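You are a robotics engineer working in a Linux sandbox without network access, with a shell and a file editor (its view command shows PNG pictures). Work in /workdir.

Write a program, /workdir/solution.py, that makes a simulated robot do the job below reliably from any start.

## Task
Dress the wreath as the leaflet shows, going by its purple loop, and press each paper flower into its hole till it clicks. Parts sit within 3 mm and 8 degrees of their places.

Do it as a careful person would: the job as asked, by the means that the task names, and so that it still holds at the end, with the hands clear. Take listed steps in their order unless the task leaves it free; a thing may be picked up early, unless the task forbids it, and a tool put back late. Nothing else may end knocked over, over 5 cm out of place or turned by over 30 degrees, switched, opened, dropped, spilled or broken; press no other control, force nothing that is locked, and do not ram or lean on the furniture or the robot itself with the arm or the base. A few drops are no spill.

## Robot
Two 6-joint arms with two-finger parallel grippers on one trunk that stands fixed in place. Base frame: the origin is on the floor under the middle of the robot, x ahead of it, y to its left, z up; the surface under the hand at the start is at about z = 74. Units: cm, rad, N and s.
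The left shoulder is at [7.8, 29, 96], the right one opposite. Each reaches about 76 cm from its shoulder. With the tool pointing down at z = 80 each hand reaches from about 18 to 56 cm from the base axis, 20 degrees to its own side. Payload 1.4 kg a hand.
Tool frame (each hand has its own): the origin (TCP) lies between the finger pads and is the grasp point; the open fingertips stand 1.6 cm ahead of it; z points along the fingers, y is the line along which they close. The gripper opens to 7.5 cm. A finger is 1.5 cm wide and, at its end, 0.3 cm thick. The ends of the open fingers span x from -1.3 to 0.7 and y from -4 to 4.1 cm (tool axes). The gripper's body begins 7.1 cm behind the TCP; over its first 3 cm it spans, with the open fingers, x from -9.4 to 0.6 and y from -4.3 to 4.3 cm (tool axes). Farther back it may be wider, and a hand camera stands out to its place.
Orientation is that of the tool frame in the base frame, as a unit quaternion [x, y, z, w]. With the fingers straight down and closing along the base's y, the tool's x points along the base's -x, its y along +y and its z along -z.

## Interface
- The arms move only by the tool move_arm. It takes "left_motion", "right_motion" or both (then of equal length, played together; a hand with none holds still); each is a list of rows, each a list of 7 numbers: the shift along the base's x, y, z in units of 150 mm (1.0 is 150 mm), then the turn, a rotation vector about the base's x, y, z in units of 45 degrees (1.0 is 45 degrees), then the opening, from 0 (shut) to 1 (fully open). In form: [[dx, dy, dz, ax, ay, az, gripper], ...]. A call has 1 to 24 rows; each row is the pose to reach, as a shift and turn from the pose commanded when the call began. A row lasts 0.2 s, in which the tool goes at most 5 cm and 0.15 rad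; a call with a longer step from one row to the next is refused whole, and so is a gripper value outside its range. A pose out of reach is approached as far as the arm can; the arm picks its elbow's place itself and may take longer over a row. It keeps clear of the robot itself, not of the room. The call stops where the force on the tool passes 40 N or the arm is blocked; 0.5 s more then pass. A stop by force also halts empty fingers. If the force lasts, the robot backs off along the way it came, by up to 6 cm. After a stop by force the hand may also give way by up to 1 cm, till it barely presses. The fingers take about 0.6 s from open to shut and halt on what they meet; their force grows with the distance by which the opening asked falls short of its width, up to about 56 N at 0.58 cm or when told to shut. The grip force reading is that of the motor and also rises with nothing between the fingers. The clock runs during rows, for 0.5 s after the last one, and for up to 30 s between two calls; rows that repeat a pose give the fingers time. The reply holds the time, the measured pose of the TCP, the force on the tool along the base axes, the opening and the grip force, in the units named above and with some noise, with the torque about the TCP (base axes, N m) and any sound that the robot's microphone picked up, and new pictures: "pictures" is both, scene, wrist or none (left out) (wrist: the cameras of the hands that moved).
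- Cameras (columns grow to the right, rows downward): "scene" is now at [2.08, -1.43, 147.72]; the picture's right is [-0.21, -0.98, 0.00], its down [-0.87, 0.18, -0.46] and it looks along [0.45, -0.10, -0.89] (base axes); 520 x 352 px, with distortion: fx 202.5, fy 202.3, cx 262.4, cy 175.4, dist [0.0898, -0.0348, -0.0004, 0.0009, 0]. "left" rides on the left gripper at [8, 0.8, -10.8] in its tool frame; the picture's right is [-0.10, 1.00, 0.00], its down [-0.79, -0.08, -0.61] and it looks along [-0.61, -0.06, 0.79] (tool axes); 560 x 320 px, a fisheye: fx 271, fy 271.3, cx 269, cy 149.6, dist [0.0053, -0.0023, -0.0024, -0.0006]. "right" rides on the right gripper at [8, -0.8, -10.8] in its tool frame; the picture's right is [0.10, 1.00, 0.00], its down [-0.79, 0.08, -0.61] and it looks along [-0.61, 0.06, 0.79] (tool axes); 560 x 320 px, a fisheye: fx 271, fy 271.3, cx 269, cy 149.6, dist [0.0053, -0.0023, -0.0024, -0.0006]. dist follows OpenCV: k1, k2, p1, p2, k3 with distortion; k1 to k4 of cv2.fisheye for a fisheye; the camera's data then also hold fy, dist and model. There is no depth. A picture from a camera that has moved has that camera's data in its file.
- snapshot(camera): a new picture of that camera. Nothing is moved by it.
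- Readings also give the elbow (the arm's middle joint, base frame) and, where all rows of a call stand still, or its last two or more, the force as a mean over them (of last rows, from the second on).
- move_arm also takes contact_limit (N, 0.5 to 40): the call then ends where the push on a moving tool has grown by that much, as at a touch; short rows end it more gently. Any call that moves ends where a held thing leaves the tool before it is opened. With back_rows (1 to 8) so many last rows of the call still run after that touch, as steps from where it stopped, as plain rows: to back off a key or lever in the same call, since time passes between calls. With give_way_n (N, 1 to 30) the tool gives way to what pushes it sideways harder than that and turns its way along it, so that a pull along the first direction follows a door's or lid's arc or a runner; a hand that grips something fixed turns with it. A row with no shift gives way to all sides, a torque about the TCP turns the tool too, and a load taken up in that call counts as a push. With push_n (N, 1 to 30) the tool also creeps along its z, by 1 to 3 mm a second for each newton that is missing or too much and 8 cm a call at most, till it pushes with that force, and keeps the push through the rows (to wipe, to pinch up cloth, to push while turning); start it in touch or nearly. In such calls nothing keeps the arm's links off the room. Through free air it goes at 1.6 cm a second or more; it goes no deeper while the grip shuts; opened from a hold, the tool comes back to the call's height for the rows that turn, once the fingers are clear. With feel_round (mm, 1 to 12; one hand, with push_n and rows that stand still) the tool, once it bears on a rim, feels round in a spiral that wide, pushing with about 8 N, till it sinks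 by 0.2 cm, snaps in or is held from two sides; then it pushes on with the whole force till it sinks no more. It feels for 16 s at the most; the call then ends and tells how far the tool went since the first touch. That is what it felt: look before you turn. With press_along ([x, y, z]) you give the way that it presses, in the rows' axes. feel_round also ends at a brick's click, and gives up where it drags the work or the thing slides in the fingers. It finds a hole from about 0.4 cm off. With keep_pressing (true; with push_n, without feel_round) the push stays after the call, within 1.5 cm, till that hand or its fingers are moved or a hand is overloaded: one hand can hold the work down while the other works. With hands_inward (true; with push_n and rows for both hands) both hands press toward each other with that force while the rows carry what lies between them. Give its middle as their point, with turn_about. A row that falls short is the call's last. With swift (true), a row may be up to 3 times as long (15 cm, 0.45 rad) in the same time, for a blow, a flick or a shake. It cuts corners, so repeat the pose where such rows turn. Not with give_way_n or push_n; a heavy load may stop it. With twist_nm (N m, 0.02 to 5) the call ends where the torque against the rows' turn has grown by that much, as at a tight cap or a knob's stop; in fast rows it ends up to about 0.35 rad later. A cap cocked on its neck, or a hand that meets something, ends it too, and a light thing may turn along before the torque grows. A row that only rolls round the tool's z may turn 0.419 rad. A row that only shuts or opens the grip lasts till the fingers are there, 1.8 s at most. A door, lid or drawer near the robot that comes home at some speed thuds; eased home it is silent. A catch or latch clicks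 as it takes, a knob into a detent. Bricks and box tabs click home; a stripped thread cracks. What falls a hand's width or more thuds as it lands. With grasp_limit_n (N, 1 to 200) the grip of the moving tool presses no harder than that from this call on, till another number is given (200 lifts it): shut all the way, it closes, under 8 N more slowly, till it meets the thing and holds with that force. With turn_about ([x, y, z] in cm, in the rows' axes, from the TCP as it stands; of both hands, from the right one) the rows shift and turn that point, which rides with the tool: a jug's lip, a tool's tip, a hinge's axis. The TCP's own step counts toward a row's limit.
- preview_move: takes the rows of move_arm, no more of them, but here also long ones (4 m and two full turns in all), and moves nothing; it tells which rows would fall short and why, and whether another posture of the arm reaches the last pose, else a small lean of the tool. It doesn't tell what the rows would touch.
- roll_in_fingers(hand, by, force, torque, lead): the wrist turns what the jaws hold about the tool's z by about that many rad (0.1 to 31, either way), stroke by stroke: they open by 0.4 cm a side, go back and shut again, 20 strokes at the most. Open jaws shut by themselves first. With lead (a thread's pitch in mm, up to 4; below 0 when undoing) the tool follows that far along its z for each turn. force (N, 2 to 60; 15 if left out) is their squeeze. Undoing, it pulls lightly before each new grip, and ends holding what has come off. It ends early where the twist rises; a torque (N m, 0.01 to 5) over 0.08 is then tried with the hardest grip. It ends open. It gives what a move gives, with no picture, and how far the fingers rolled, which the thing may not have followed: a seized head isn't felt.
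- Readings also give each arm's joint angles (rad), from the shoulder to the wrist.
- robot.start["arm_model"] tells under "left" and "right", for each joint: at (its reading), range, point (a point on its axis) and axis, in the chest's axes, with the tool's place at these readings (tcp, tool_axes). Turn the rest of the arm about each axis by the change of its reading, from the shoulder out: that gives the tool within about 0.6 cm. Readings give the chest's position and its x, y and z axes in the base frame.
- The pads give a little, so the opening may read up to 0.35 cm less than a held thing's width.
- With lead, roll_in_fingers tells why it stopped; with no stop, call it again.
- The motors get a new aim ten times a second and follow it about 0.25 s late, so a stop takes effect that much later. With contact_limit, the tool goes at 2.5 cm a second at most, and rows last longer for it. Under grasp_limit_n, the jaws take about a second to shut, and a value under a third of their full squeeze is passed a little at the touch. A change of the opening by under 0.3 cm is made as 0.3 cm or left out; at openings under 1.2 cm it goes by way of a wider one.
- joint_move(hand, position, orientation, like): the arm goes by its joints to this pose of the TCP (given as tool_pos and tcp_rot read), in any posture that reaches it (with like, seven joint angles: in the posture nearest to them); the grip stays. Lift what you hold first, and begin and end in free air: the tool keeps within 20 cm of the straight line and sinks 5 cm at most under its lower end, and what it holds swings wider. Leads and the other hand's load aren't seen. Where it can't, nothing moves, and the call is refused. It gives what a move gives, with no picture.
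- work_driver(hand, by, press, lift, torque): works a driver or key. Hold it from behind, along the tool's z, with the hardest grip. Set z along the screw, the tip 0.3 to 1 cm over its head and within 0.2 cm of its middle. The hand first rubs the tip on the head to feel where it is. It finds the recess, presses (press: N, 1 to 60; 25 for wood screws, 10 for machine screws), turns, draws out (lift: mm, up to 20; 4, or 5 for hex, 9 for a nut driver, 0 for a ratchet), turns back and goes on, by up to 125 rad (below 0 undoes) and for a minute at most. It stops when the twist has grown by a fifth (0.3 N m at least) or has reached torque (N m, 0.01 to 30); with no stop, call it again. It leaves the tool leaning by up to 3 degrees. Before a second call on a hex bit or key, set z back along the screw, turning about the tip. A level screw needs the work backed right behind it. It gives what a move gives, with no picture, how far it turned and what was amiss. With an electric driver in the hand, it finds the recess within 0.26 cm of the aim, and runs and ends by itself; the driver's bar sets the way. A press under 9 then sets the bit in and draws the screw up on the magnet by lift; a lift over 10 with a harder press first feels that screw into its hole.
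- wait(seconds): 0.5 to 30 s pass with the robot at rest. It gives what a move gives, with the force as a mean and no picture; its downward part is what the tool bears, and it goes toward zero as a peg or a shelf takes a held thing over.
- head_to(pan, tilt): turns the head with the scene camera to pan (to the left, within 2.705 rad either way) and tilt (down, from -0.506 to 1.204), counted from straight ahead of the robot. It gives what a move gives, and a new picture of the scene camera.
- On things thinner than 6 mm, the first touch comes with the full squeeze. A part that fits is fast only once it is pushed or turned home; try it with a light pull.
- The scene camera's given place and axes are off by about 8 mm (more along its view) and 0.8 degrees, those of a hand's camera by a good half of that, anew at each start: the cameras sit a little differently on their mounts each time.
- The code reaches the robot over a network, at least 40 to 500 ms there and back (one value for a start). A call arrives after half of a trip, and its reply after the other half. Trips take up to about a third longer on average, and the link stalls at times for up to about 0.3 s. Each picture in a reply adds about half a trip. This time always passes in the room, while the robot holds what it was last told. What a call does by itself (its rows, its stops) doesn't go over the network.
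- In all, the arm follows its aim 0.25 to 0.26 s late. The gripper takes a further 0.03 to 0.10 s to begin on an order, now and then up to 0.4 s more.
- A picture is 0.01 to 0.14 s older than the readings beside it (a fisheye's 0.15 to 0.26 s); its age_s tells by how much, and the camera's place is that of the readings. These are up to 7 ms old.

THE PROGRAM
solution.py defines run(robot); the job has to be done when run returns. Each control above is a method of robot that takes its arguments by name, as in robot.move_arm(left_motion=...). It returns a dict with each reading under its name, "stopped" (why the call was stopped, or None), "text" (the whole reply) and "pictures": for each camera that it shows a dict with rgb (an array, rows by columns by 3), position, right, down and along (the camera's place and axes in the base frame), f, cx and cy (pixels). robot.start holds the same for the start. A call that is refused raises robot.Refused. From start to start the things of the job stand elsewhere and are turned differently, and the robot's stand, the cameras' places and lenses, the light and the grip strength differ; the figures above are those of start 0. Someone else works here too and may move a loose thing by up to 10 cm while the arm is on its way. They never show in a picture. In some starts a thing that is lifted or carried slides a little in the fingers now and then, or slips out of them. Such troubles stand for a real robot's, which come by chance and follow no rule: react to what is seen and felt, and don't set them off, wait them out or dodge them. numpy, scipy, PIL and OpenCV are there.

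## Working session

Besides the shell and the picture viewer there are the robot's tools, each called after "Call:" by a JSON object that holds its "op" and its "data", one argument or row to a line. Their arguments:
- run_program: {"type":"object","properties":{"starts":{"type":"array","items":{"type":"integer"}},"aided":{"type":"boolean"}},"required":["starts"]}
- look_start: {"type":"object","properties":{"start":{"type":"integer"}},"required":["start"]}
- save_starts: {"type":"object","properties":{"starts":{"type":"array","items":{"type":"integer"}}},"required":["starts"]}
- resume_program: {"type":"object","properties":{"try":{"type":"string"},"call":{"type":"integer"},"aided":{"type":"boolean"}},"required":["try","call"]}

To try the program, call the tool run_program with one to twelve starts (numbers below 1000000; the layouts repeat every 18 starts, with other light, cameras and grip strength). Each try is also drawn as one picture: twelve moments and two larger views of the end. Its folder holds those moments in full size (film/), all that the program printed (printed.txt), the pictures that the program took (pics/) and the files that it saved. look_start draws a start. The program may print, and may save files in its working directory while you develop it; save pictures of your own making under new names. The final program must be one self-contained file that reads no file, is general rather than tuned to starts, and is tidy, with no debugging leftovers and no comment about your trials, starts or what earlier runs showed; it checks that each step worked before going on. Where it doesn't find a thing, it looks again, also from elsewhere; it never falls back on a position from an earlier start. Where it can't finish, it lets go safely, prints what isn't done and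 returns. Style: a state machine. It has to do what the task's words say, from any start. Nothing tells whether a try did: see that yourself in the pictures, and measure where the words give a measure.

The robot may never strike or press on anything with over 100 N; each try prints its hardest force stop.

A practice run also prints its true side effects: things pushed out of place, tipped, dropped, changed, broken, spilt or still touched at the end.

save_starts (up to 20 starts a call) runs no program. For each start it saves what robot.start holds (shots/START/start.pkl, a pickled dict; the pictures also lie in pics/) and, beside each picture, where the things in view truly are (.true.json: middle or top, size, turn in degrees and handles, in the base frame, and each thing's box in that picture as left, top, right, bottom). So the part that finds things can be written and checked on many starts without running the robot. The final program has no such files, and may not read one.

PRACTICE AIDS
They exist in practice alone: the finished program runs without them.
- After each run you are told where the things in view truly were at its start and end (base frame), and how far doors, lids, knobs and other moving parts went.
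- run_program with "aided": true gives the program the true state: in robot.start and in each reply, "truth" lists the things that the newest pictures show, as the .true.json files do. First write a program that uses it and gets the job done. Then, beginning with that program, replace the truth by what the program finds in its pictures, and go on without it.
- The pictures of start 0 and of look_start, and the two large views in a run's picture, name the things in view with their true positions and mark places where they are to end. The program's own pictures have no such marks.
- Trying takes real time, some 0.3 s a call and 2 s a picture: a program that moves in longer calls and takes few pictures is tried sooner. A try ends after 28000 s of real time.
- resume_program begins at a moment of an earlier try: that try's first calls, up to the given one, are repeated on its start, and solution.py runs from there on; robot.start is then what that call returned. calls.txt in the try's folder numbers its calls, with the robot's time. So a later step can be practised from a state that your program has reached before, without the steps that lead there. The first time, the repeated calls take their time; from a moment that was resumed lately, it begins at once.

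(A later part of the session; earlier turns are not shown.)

View /workdir/v/s0_scene.png

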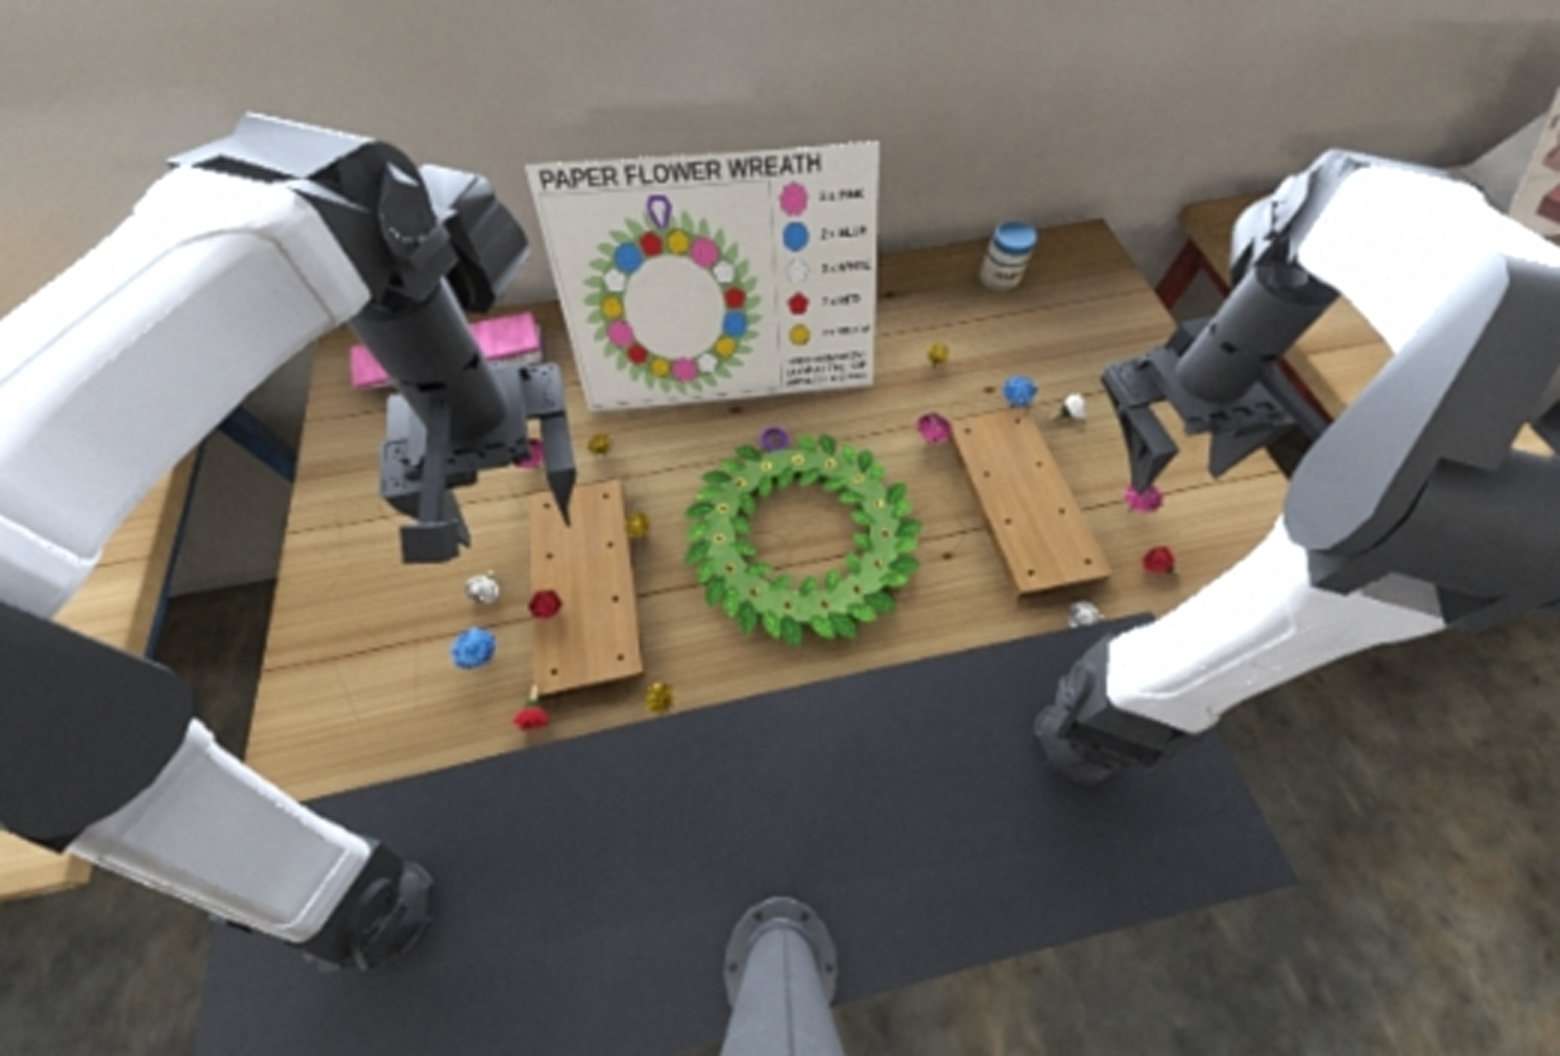

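View /workdir/v/s0_left.png

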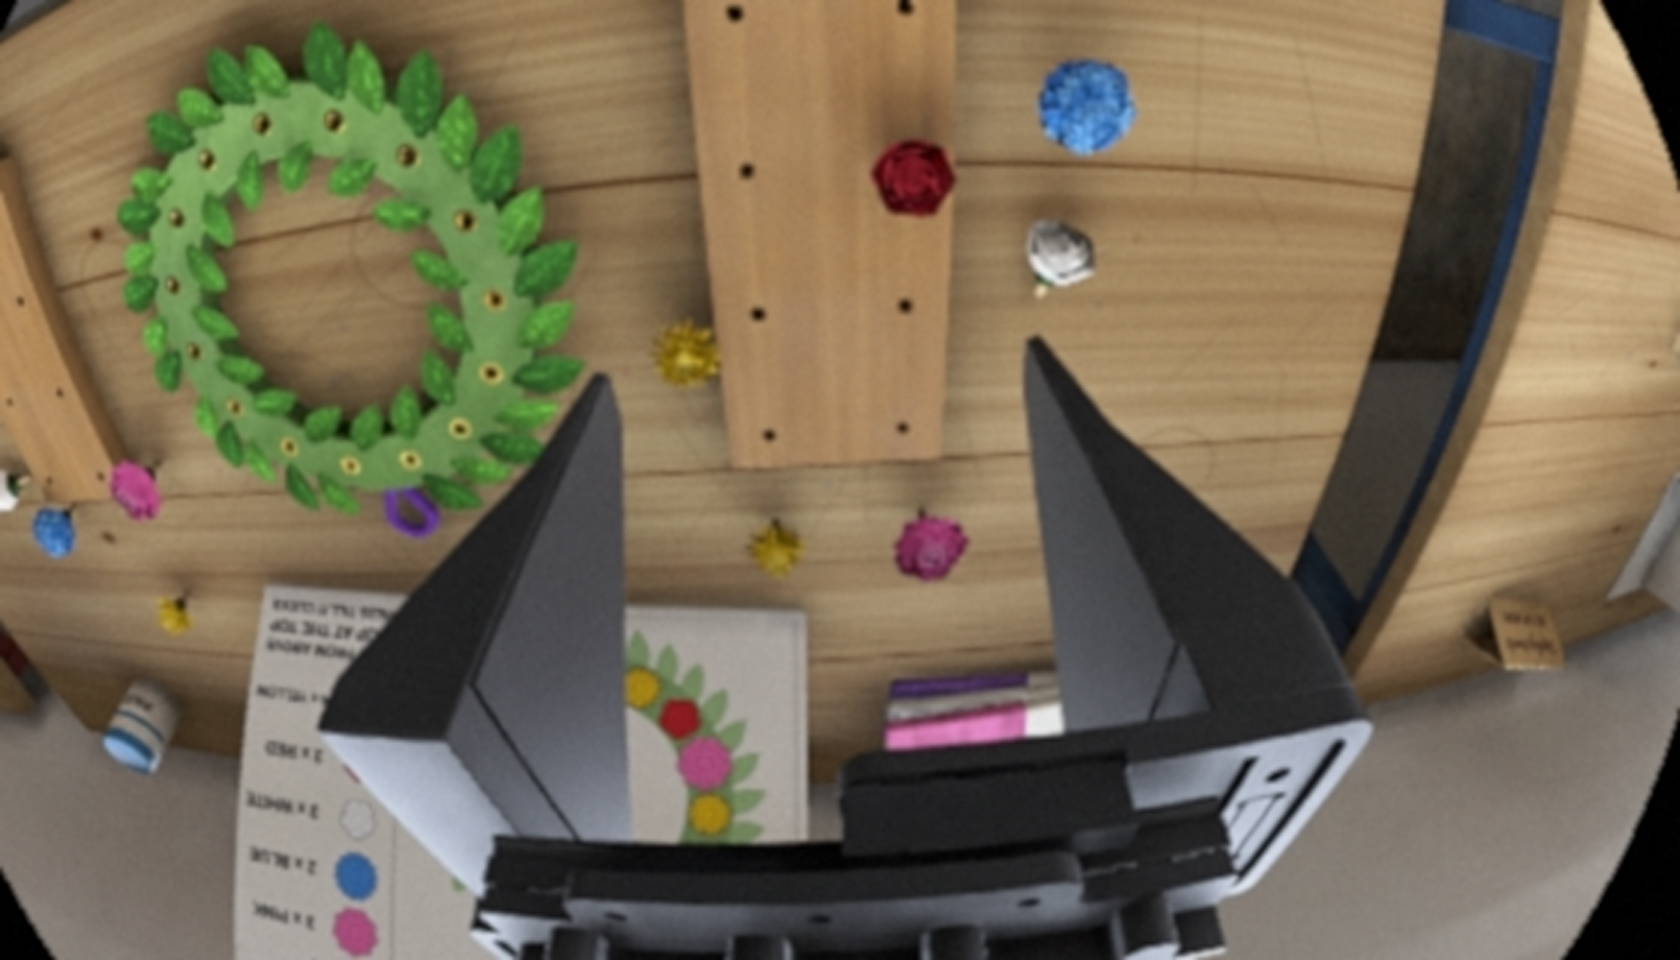

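View /workdir/v/s0_right.png

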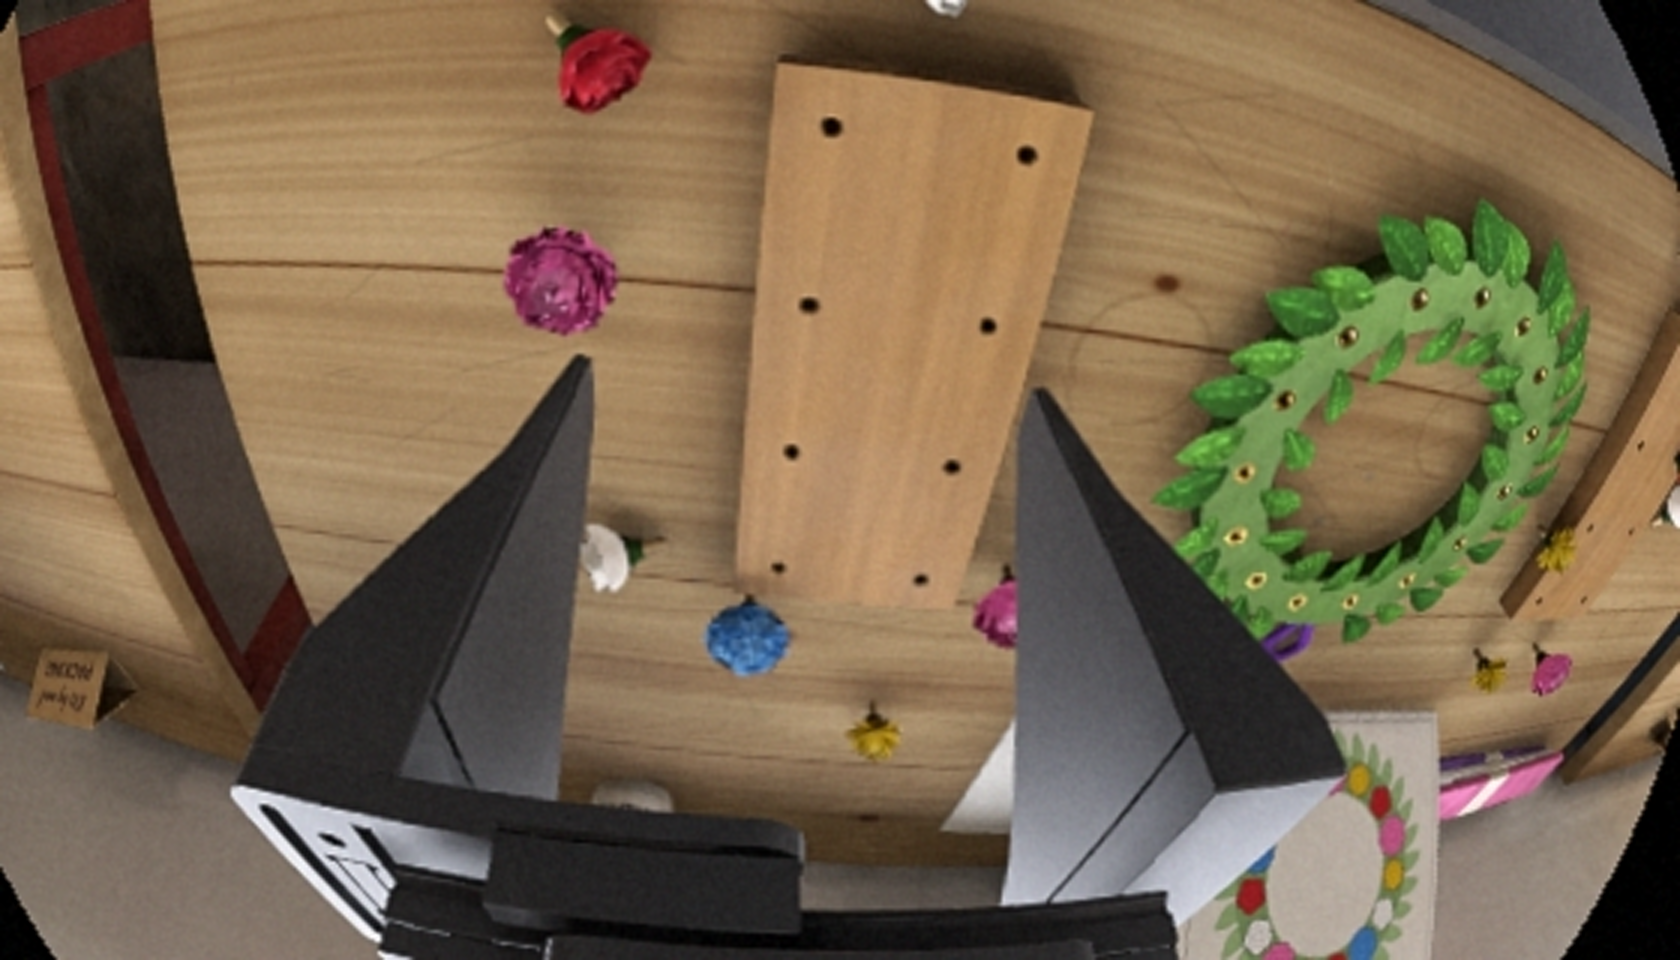

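```bash
cd /workdir; python3 -c "
import json,pickle
for s in range(18):
    T={}
    for c in ['scene','left','right']:
        for t in json.load(open(f'shots/{s}/pics/000_{c}.true.json'))['things']:
            T[(t['name'],tuple(t['centre']))]=t
    d=pickle.load(open(f'shots/{s}/start.pkl','rb'))
    print('START',s,len(T),d['left_tool_pos'],d['right_tool_pos'],d['head pan, tilt'],d['chest position'])
    for k,t in sorted(T.items()):
        print('   ',t['name'][:8],t['centre'],t['size'],t['yaw'],t['tilt'],t['foot_top_z'],[x for x in t if x not in ('name','centre','size','yaw','tilt','foot_top_z','box')])
" > v/truth.txt; head -120 v/truth.txt; grep START v/truth.txt; grep leafy v/truth.txt
```

```text
START 0 16 [30.27, 14.0, 102.04] [26.56, -45.94, 95.56] [-0.209, 1.094] [0.0, 0.01, 96.0]
    chrysant [20.1, 8.4, 76.2] [3.9, 3.9, 4.4] -178.0 0 [74.0, 78.4] []
    chrysant [42.6, 8.5, 76.2] [3.9, 3.9, 4.4] 31.0 0 [74.0, 78.4] []
    chrysant [56.0, 12.2, 76.2] [3.9, 3.9, 4.4] -117.0 0 [74.0, 78.4] []
    chrysant [62.0, -38.4, 76.2] [3.9, 3.9, 4.4] 137.0 0 [74.0, 78.4] []
    hydrange [30.1, 27.7, 76.6] [4.6, 4.6, 5.2] -4.0 0 [74.0, 79.2] []
    hydrange [52.2, -47.0, 76.6] [4.6, 4.6, 5.2] 178.0 0 [74.0, 79.2] []
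    leafy wr [39.1, -11.9, 75.2] [31.3, 33.3, 2.4] -88.0 0 [74.0, 76.4] []
    peony he [32.5, -55.5, 76.5] [4.8, 4.8, 5.0] -72.0 0 [74.0, 79.0] []
    peony he [48.7, -33.1, 76.5] [4.8, 4.8, 5.0] -136.0 0 [74.0, 79.0] []
    peony he [55.8, 21.3, 76.5] [4.8, 4.8, 5.0] 144.0 0 [74.0, 79.0] []
    rose hea [19.3, -43.3, 75.2] [3.8, 3.8, 4.7] -95.0 63 [72.5, 78.0] []
    rose hea [22.4, 22.1, 76.2] [3.8, 3.8, 4.7] 170.0 102 [73.9, 78.6] []
    rose hea [23.9, -55.2, 75.2] [3.8, 3.8, 4.7] -127.0 63 [72.5, 78.0] []
    rose hea [33.3, 19.7, 77.1] [3.8, 3.8, 4.7] -90.0 0 [74.8, 79.5] []
    rose hea [39.2, 27.6, 75.2] [3.8, 3.8, 4.7] -9.0 63 [72.5, 78.0] []
    rose hea [49.1, -53.8, 75.2] [3.8, 3.8, 4.7] 94.0 63 [72.5, 78.0] []
START 1 16 [33.05, 25.41, 102.1] [30.11, -39.81, 99.34] [0.045, 1.101] [0.02, 0.01, 96.01]
    chrysant [20.9, -23.0, 76.2] [3.9, 3.9, 4.4] 24.0 0 [74.0, 78.4] []
    chrysant [46.3, 19.6, 76.2] [3.9, 3.9, 4.4] -4.0 0 [74.0, 78.4] []
    chrysant [55.8, 38.6, 76.2] [3.9, 3.9, 4.4] 140.0 0 [74.0, 78.4] []
    chrysant [63.1, 37.2, 76.2] [3.9, 3.9, 4.4] 177.0 0 [74.0, 78.4] []
    hydrange [40.1, 43.5, 76.6] [4.6, 4.6, 5.2] -96.0 0 [74.0, 79.2] []
    hydrange [44.8, -41.3, 76.6] [4.6, 4.6, 5.2] 22.0 0 [74.0, 79.2] []
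    leafy wr [39.6, -2.4, 75.2] [31.3, 33.3, 2.4] 88.0 0 [74.0, 76.4] []
    peony he [23.0, 42.2, 76.5] [4.8, 4.8, 5.0] -149.0 0 [74.0, 79.0] []
    peony he [58.8, -25.9, 76.5] [4.8, 4.8, 5.0] 136.0 0 [74.0, 79.0] []
    peony he [61.7, -36.3, 76.5] [4.8, 4.8, 5.0] 16.0 0 [74.0, 79.0] []
    rose hea [24.4, 20.5, 75.2] [3.8, 3.8, 4.7] 72.0 63 [72.5, 78.0] []
    rose hea [24.7, -37.0, 75.2] [3.8, 3.8, 4.7] 45.0 63 [72.5, 78.0] []
    rose hea [33.3, -30.7, 77.1] [3.8, 3.8, 4.7] -90.0 0 [74.8, 79.5] []
    rose hea [33.8, 47.7, 75.2] [3.8, 3.8, 4.7] 70.0 63 [72.5, 78.0] []
    rose hea [34.8, -42.3, 75.2] [3.8, 3.8, 4.7] -102.0 63 [72.5, 78.0] []
    rose hea [37.0, 17.6, 75.2] [3.8, 3.8, 4.7] -164.0 63 [72.5, 78.0] []
START 2 16 [31.5, 23.67, 101.43] [28.77, -41.67, 98.67] [-0.04, 1.047] [-0.0, 0.02, 96.02]
    chrysant [33.9, 41.2, 76.2] [3.9, 3.9, 4.4] -122.0 0 [74.0, 78.4] []
    chrysant [53.0, 42.3, 76.2] [3.9, 3.9, 4.4] 85.0 0 [74.0, 78.4] []
    chrysant [65.5, 25.3, 76.2] [3.9, 3.9, 4.4] -170.0 0 [74.0, 78.4] []
    chrysant [72.7, -38.3, 76.2] [3.9, 3.9, 4.4] -4.0 0 [74.0, 78.4] []
    hydrange [28.9, -44.1, 76.6] [4.6, 4.6, 5.2] -86.0 0 [74.0, 79.2] []
    hydrange [62.2, 18.9, 76.6] [4.6, 4.6, 5.2] -176.0 0 [74.0, 79.2] []
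    leafy wr [45.2, -2.9, 75.2] [31.3, 33.3, 2.4] -94.0 0 [74.0, 76.4] []
    peony he [24.3, -32.1, 76.5] [4.8, 4.8, 5.0] 175.0 0 [74.0, 79.0] []
    peony he [30.9, 22.3, 77.3] [4.8, 4.8, 5.0] -90.0 0 [74.8, 79.8] []
    peony he [49.4, -43.7, 76.5] [4.8, 4.8, 5.0] 33.0 0 [74.0, 79.0] []
    rose hea [25.2, 21.8, 75.2] [3.8, 3.8, 4.7] -25.0 63 [72.5, 78.0] []
    rose hea [36.1, -24.0, 75.2] [3.8, 3.8, 4.7] 35.0 63 [72.2, 78.3] []
    rose hea [37.2, -41.2, 76.3] [3.8, 3.8, 4.7] -101.0 180 [74.0, 78.7] []
    rose hea [38.3, 22.3, 77.1] [3.8, 3.8, 4.7] -90.0 0 [74.8, 79.5] []
    rose hea [55.3, 35.6, 75.2] [3.8, 3.8, 4.7] -11.0 63 [72.5, 78.0] []
    rose hea [56.6, -33.6, 76.2] [3.8, 3.8, 4.7] 16.0 102 [73.4, 78.9] []
START 3 16 [28.14, 28.01, 95.79] [30.89, -37.19, 95.47] [0.195, 1.121] [-0.0, -0.02, 96.01]
    chrysant [45.1, 48.6, 76.2] [3.9, 3.9, 4.4] 116.0 180 [74.0, 78.4] []
    chrysant [51.0, -32.5, 76.2] [3.9, 3.9, 4.4] -128.0 0 [74.0, 78.4] []
    chrysant [51.7, 23.6, 76.2] [3.9, 3.9, 4.4] -29.0 180 [74.0, 78.4] []
    chrysant [61.1, 28.1, 76.2] [3.9, 3.9, 4.4] 28.0 0 [74.0, 78.4] []
    hydrange [40.1, -28.5, 75.6] [4.6, 4.6, 5.2] 180.0 56 [71.8, 79.3] []
    hydrange [40.2, 52.8, 76.6] [4.6, 4.6, 5.2] -50.0 0 [74.0, 79.2] []
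    leafy wr [43.5, 7.1, 75.2] [31.3, 33.3, 2.4] -90.0 0 [74.0, 76.4] []
    peony he [25.5, 29.3, 76.5] [4.8, 4.8, 5.0] 165.0 0 [74.0, 79.0] []
    peony he [37.6, -12.2, 75.5] [4.8, 4.8, 5.0] -60.0 56 [71.7, 79.3] []
    peony he [61.6, -18.0, 76.5] [4.8, 4.8, 5.0] 68.0 0 [74.0, 79.0] []
    rose hea [24.0, -20.7, 76.3] [3.8, 3.8, 4.7] -177.0 180 [74.0, 78.7] []
    rose hea [25.6, 40.1, 75.2] [3.8, 3.8, 4.7] -119.0 63 [72.5, 78.0] []
    rose hea [27.4, -33.5, 75.2] [3.8, 3.8, 4.7] 96.0 63 [72.5, 78.0] []
    rose hea [34.1, 26.1, 75.2] [3.8, 3.8, 4.7] -78.0 63 [72.5, 78.0] []
    rose hea [36.6, -38.4, 75.2] [3.8, 3.8, 4.7] 99.0 63 [72.5, 78.0] []
    rose hea [38.0, 45.3, 75.2] [3.8, 3.8, 4.7] 9.0 63 [72.5, 78.0] []
START 4 16 [33.51, 20.97, 95.97] [29.25, -41.03, 98.61] [-0.091, 1.04] [-0.0, 0.0, 96.02]
    chrysant [30.2, 20.6, 76.2] [3.9, 3.9, 4.4] -91.0 0 [74.0, 78.4] []
    chrysant [43.7, 34.1, 76.2] [3.9, 3.9, 4.4] -19.0 0 [74.0, 78.4] []
    chrysant [54.2, 35.6, 76.2] [3.9, 3.9, 4.4] -12.0 0 [74.0, 78.4] []
    chrysant [67.8, -36.9, 76.2] [3.9, 3.9, 4.4] 25.0 0 [74.0, 78.4] []
    hydrange [58.1, 24.7, 77.4] [4.6, 4.6, 5.2] -90.0 0 [74.8, 80.0] []
    hydrange [61.3, -37.3, 76.6] [4.6, 4.6, 5.2] -91.0 0 [74.0, 79.2] []
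    leafy wr [43.8, -4.1, 75.2] [31.3, 33.3, 2.4] 2.0 0 [74.0, 76.4] []
    peony he [29.4, -28.6, 76.5] [4.8, 4.8, 5.0] 140.0 0 [74.0, 79.0] []
    peony he [50.2, -52.1, 76.5] [4.8, 4.8, 5.0] -138.0 0 [74.0, 79.0] []
    peony he [71.8, 22.8, 76.5] [4.8, 4.8, 5.0] -41.0 0 [74.0, 79.0] []
    rose hea [31.3, -41.7, 75.2] [3.8, 3.8, 4.7] -4.0 63 [72.5, 78.0] []
    rose hea [36.4, 33.9, 75.2] [3.8, 3.8, 4.7] 76.0 63 [72.5, 78.0] []
    rose hea [39.2, -50.2, 75.2] [3.8, 3.8, 4.7] -104.0 63 [72.5, 78.0] []
    rose hea [43.3, 24.7, 77.1] [3.8, 3.8, 4.7] -90.0 0 [74.8, 79.5] []
    rose hea [63.2, 2.4, 75.2] [3.8, 3.8, 4.7] -94.0 63 [72.5, 78.0] []
    rose hea [66.6, -26.5, 75.2] [3.8, 3.8, 4.7] -21.0 63 [72.5, 78.0] []
START 5 16 [31.49, 23.82, 95.75] [29.72, -40.53, 95.55] [0.047, 0.984] [0.01, -0.01, 96.01]
    chrysant [24.2, 23.0, 76.2] [3.9, 3.9, 4.4] 6.0 0 [74.0, 78.4] []
    chrysant [34.1, 39.9, 76.2] [3.9, 3.9, 4.4] -41.0 0 [74.0, 78.4] []
    chrysant [45.8, -46.4, 76.2] [3.9, 3.9, 4.4] 121.0 0 [74.0, 78.4] []
    chrysant [60.6, 23.1, 76.2] [3.9, 3.9, 4.4] 171.0 0 [74.0, 78.4] []
    hydrange [48.5, 16.8, 75.6] [4.6, 4.6, 5.2] 63.0 56 [71.8, 79.3] []
    hydrange [62.5, -32.1, 76.6] [4.6, 4.6, 5.2] 37.0 0 [74.0, 79.2] []
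    leafy wr [43.5, -2.9, 75.2] [31.3, 33.3, 2.4] -90.0 0 [74.0, 76.4] []
    peony he [28.2, -42.5, 76.5] [4.8, 4.8, 5.0] 93.0 0 [74.0, 79.0] []
    peony he [36.1, 17.8, 76.5] [4.8, 4.8, 5.0] -20.0 0 [74.0, 79.0] []
    peony he [58.2, -44.8, 76.5] [4.8, 4.8, 5.0] 88.0 0 [74.0, 79.0] []
    rose hea [27.3, -27.6, 76.2] [3.8, 3.8, 4.7] 161.0 101 [73.9, 78.5] []
    rose hea [46.2, -22.2, 75.2] [3.8, 3.8, 4.7] 167.0 63 [72.5, 78.0] []
    rose hea [46.4, 39.5, 75.2] [3.8, 3.8, 4.7] -168.0 63 [72.5, 78.0] []
    rose hea [57.5, 40.7, 75.2] [3.8, 3.8, 4.7] 1.0 63 [72.5, 78.0] []
    rose hea [62.2, -23.2, 75.2] [3.8, 3.8, 4.7] 40.0 63 [72.5, 78.0] []
    rose hea [68.9, 34.1, 75.2] [3.8, 3.8, 4.7] 48.0 63 [72.5, 78.0] []
START 6 16 [35.63, 28.67, 95.88] [29.14, -40.97, 95.62] [-0.122, 0.99] [-0.01, 0.0, 96.0]
    chrysant [30.4, 15.5, 76.2] [3.9, 3.9, 4.4] 82.0 0 [74.0, 78.4] []
    chrysant [50.7, 22.3, 77.0] [3.9, 3.9, 4.4] -90.0 0 [74.8, 79.2] []
    chrysant [62.9, 25.9, 76.2] [3.9, 3.9, 4.4] 106.0 0 [74.0, 78.4] []
    chrysant [72.4, -38.6, 76.2] [3.9, 3.9, 4.4] 82.0 0 [74.0, 78.4] []
    hydrange [42.8, -47.7, 76.6] [4.6, 4.6, 5.2] -57.0 0 [74.0, 79.2] []
    hydrange [67.4, 34.6, 76.6] [4.6, 4.6, 5.2] -114.0 0 [74.0, 79.2] []
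    leafy wr [51.6, 1.9, 75.2] [31.3, 33.3, 2.4] -88.0 0 [74.0, 76.4] []
    peony he [29.7, 22.3, 76.5] [4.8, 4.8, 5.0] 167.0 0 [74.0, 79.0] []
    peony he [59.3, -46.2, 76.5] [4.8, 4.8, 5.0] -105.0 0 [74.0, 79.0] []
    peony he [64.8, -19.5, 76.5] [4.8, 4.8, 5.0] -2.0 0 [74.0, 79.0] []
    rose hea [28.4, -24.8, 75.2] [3.8, 3.8, 4.7] -162.0 63 [72.5, 78.0] []
    rose hea [29.2, 30.5, 75.2] [3.8, 3.8, 4.7] -2.0 63 [72.5, 78.0] []
    rose hea [29.8, -13.2, 75.2] [3.8, 3.8, 4.7] -118.0 63 [72.5, 78.0] []
    rose hea [36.5, 33.3, 76.2] [3.8, 3.8, 4.7] 133.0 100 [73.9, 78.4] []
    rose hea [43.5, 41.7, 75.2] [3.8, 3.8, 4.7] 16.0 63 [72.5, 78.0] []
    rose hea [50.6, -18.6, 75.2] [3.8, 3.8, 4.7] 63.0 63 [72.5, 78.0] []
START 7 16 [30.86, 12.19, 95.87] [24.88, -47.89, 98.68] [-0.208, 1.073] [-0.0, 0.0, 95.99]
START 0 16 [30.27, 14.0, 102.04] [26.56, -45.94, 95.56] [-0.209, 1.094] [0.0, 0.01, 96.0]
START 1 16 [33.05, 25.41, 102.1] [30.11, -39.81, 99.34] [0.045, 1.101] [0.02, 0.01, 96.01]
START 2 16 [31.5, 23.67, 101.43] [28.77, -41.67, 98.67] [-0.04, 1.047] [-0.0, 0.02, 96.02]
START 3 16 [28.14, 28.01, 95.79] [30.89, -37.19, 95.47] [0.195, 1.121] [-0.0, -0.02, 96.01]
START 4 16 [33.51, 20.97, 95.97] [29.25, -41.03, 98.61] [-0.091, 1.04] [-0.0, 0.0, 96.02]
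START 5 16 [31.49, 23.82, 95.75] [29.72, -40.53, 95.55] [0.047, 0.984] [0.01, -0.01, 96.01]
START 6 16 [35.63, 28.67, 95.88] [29.14, -40.97, 95.62] [-0.122, 0.99] [-0.01, 0.0, 96.0]
START 7 16 [30.86, 12.19, 95.87] [24.88, -47.89, 98.68] [-0.208, 1.073] [-0.0, 0.0, 95.99]
START 8 16 [29.95, 26.05, 102.71] [30.51, -38.06, 95.7] [0.161, 1.018] [0.0, -0.01, 96.02]
START 9 16 [26.69, 45.44, 99.07] [29.61, -15.43, 101.08] [-0.367, 1.049] [0.0, -0.0, 96.0]
START 10 16 [31.93, 23.52, 95.83] [26.91, -1.12, 95.9] [-0.054, 0.965] [-0.0, -0.0, 96.0]
START 11 16 [31.33, 24.29, 95.76] [29.73, -39.86, 95.65] [0.082, 0.969] [0.02, -0.01, 96.02]
START 12 16 [28.18, 28.1, 102.58] [30.55, -37.77, 95.71] [0.044, 1.079] [-0.01, 0.02, 96.0]
START 13 16 [27.21, 35.49, 95.79] [31.56, -34.76, 95.29] [0.098, 1.136] [-0.01, 0.01, 96.0]
START 14 16 [32.0, 23.65, 95.78] [30.18, -39.1, 97.72] [-0.117, 1.107] [-0.01, -0.02, 95.98]
START 15 16 [29.66, 15.8, 101.94] [27.55, -44.92, 95.58] [-0.089, 1.021] [0.0, -0.0, 95.99]
START 16 16 [30.47, 12.85, 98.23] [26.92, -44.65, 101.09] [-0.134, 1.037] [-0.02, 0.0, 96.0]
START 17 16 [28.5, 43.0, 95.97] [35.36, -22.52, 95.89] [-0.222, 1.115] [0.01, 0.01, 95.99]
    leafy wr [39.1, -11.9, 75.2] [31.3, 33.3, 2.4] -88.0 0 [74.0, 76.4] []
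    leafy wr [39.6, -2.4, 75.2] [31.3, 33.3, 2.4] 88.0 0 [74.0, 76.4] []
    leafy wr [45.2, -2.9, 75.2] [31.3, 33.3, 2.4] -94.0 0 [74.0, 76.4] []
    leafy wr [43.5, 7.1, 75.2] [31.3, 33.3, 2.4] -90.0 0 [74.0, 76.4] []
    leafy wr [43.8, -4.1, 75.2] [31.3, 33.3, 2.4] 2.0 0 [74.0, 76.4] []
    leafy wr [43.5, -2.9, 75.2] [31.3, 33.3, 2.4] -90.0 0 [74.0, 76.4] []
    leafy wr [51.6, 1.9, 75.2] [31.3, 33.3, 2.4] -88.0 0 [74.0, 76.4] []
    leafy wr [47.6, -17.9, 75.2] [31.3, 33.3, 2.4] -86.0 0 [74.0, 76.4] []
    leafy wr [49.1, 5.3, 75.2] [31.3, 33.3, 2.4] -95.0 0 [74.0, 76.4] []
    leafy wr [48.5, -12.9, 75.2] [31.3, 33.3, 2.4] -90.0 0 [74.0, 76.4] []
    leafy wr [48.1, -3.6, 75.2] [31.3, 33.3, 2.4] -90.0 0 [74.0, 76.4] []
    leafy wr [48.5, 7.1, 75.2] [31.3, 33.3, 2.4] -90.0 0 [74.0, 76.4] []
    leafy wr [43.5, 2.1, 75.2] [31.3, 33.3, 2.4] -90.0 0 [74.0, 76.4] []
    leafy wr [39.7, 7.2, 75.2] [31.3, 33.3, 2.4] -90.0 0 [74.0, 76.4] []
    leafy wr [41.6, -3.6, 75.2] [31.3, 33.3, 2.4] -89.0 0 [74.0, 76.4] []
    leafy wr [48.5, -7.9, 75.2] [31.3, 33.3, 2.4] -90.0 0 [74.0, 76.4] []
    leafy wr [48.5, -7.9, 75.2] [31.3, 33.3, 2.4] -90.0 0 [74.0, 76.4] []
    leafy wr [43.5, -12.9, 75.2] [31.3, 33.3, 2.4] -90.0 0 [74.0, 76.4] []
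```

```bash
cd /workdir; python3 -c "
import cv2,numpy as np
for k in range(3):
  ims=[cv2.resize(cv2.imread(f'shots/{s}/pics/000_scene.png')[20:270,70:450],None,fx=2,fy=2,interpolation=cv2.INTER_CUBIC) for s in range(6*k,6*k+6)]
  cv2.imwrite(f'v/m{k}.png',np.vstack([np.hstack(ims[i*2:i*2+2]) for i in range(3)]))
"
```

```text
(no output)
```

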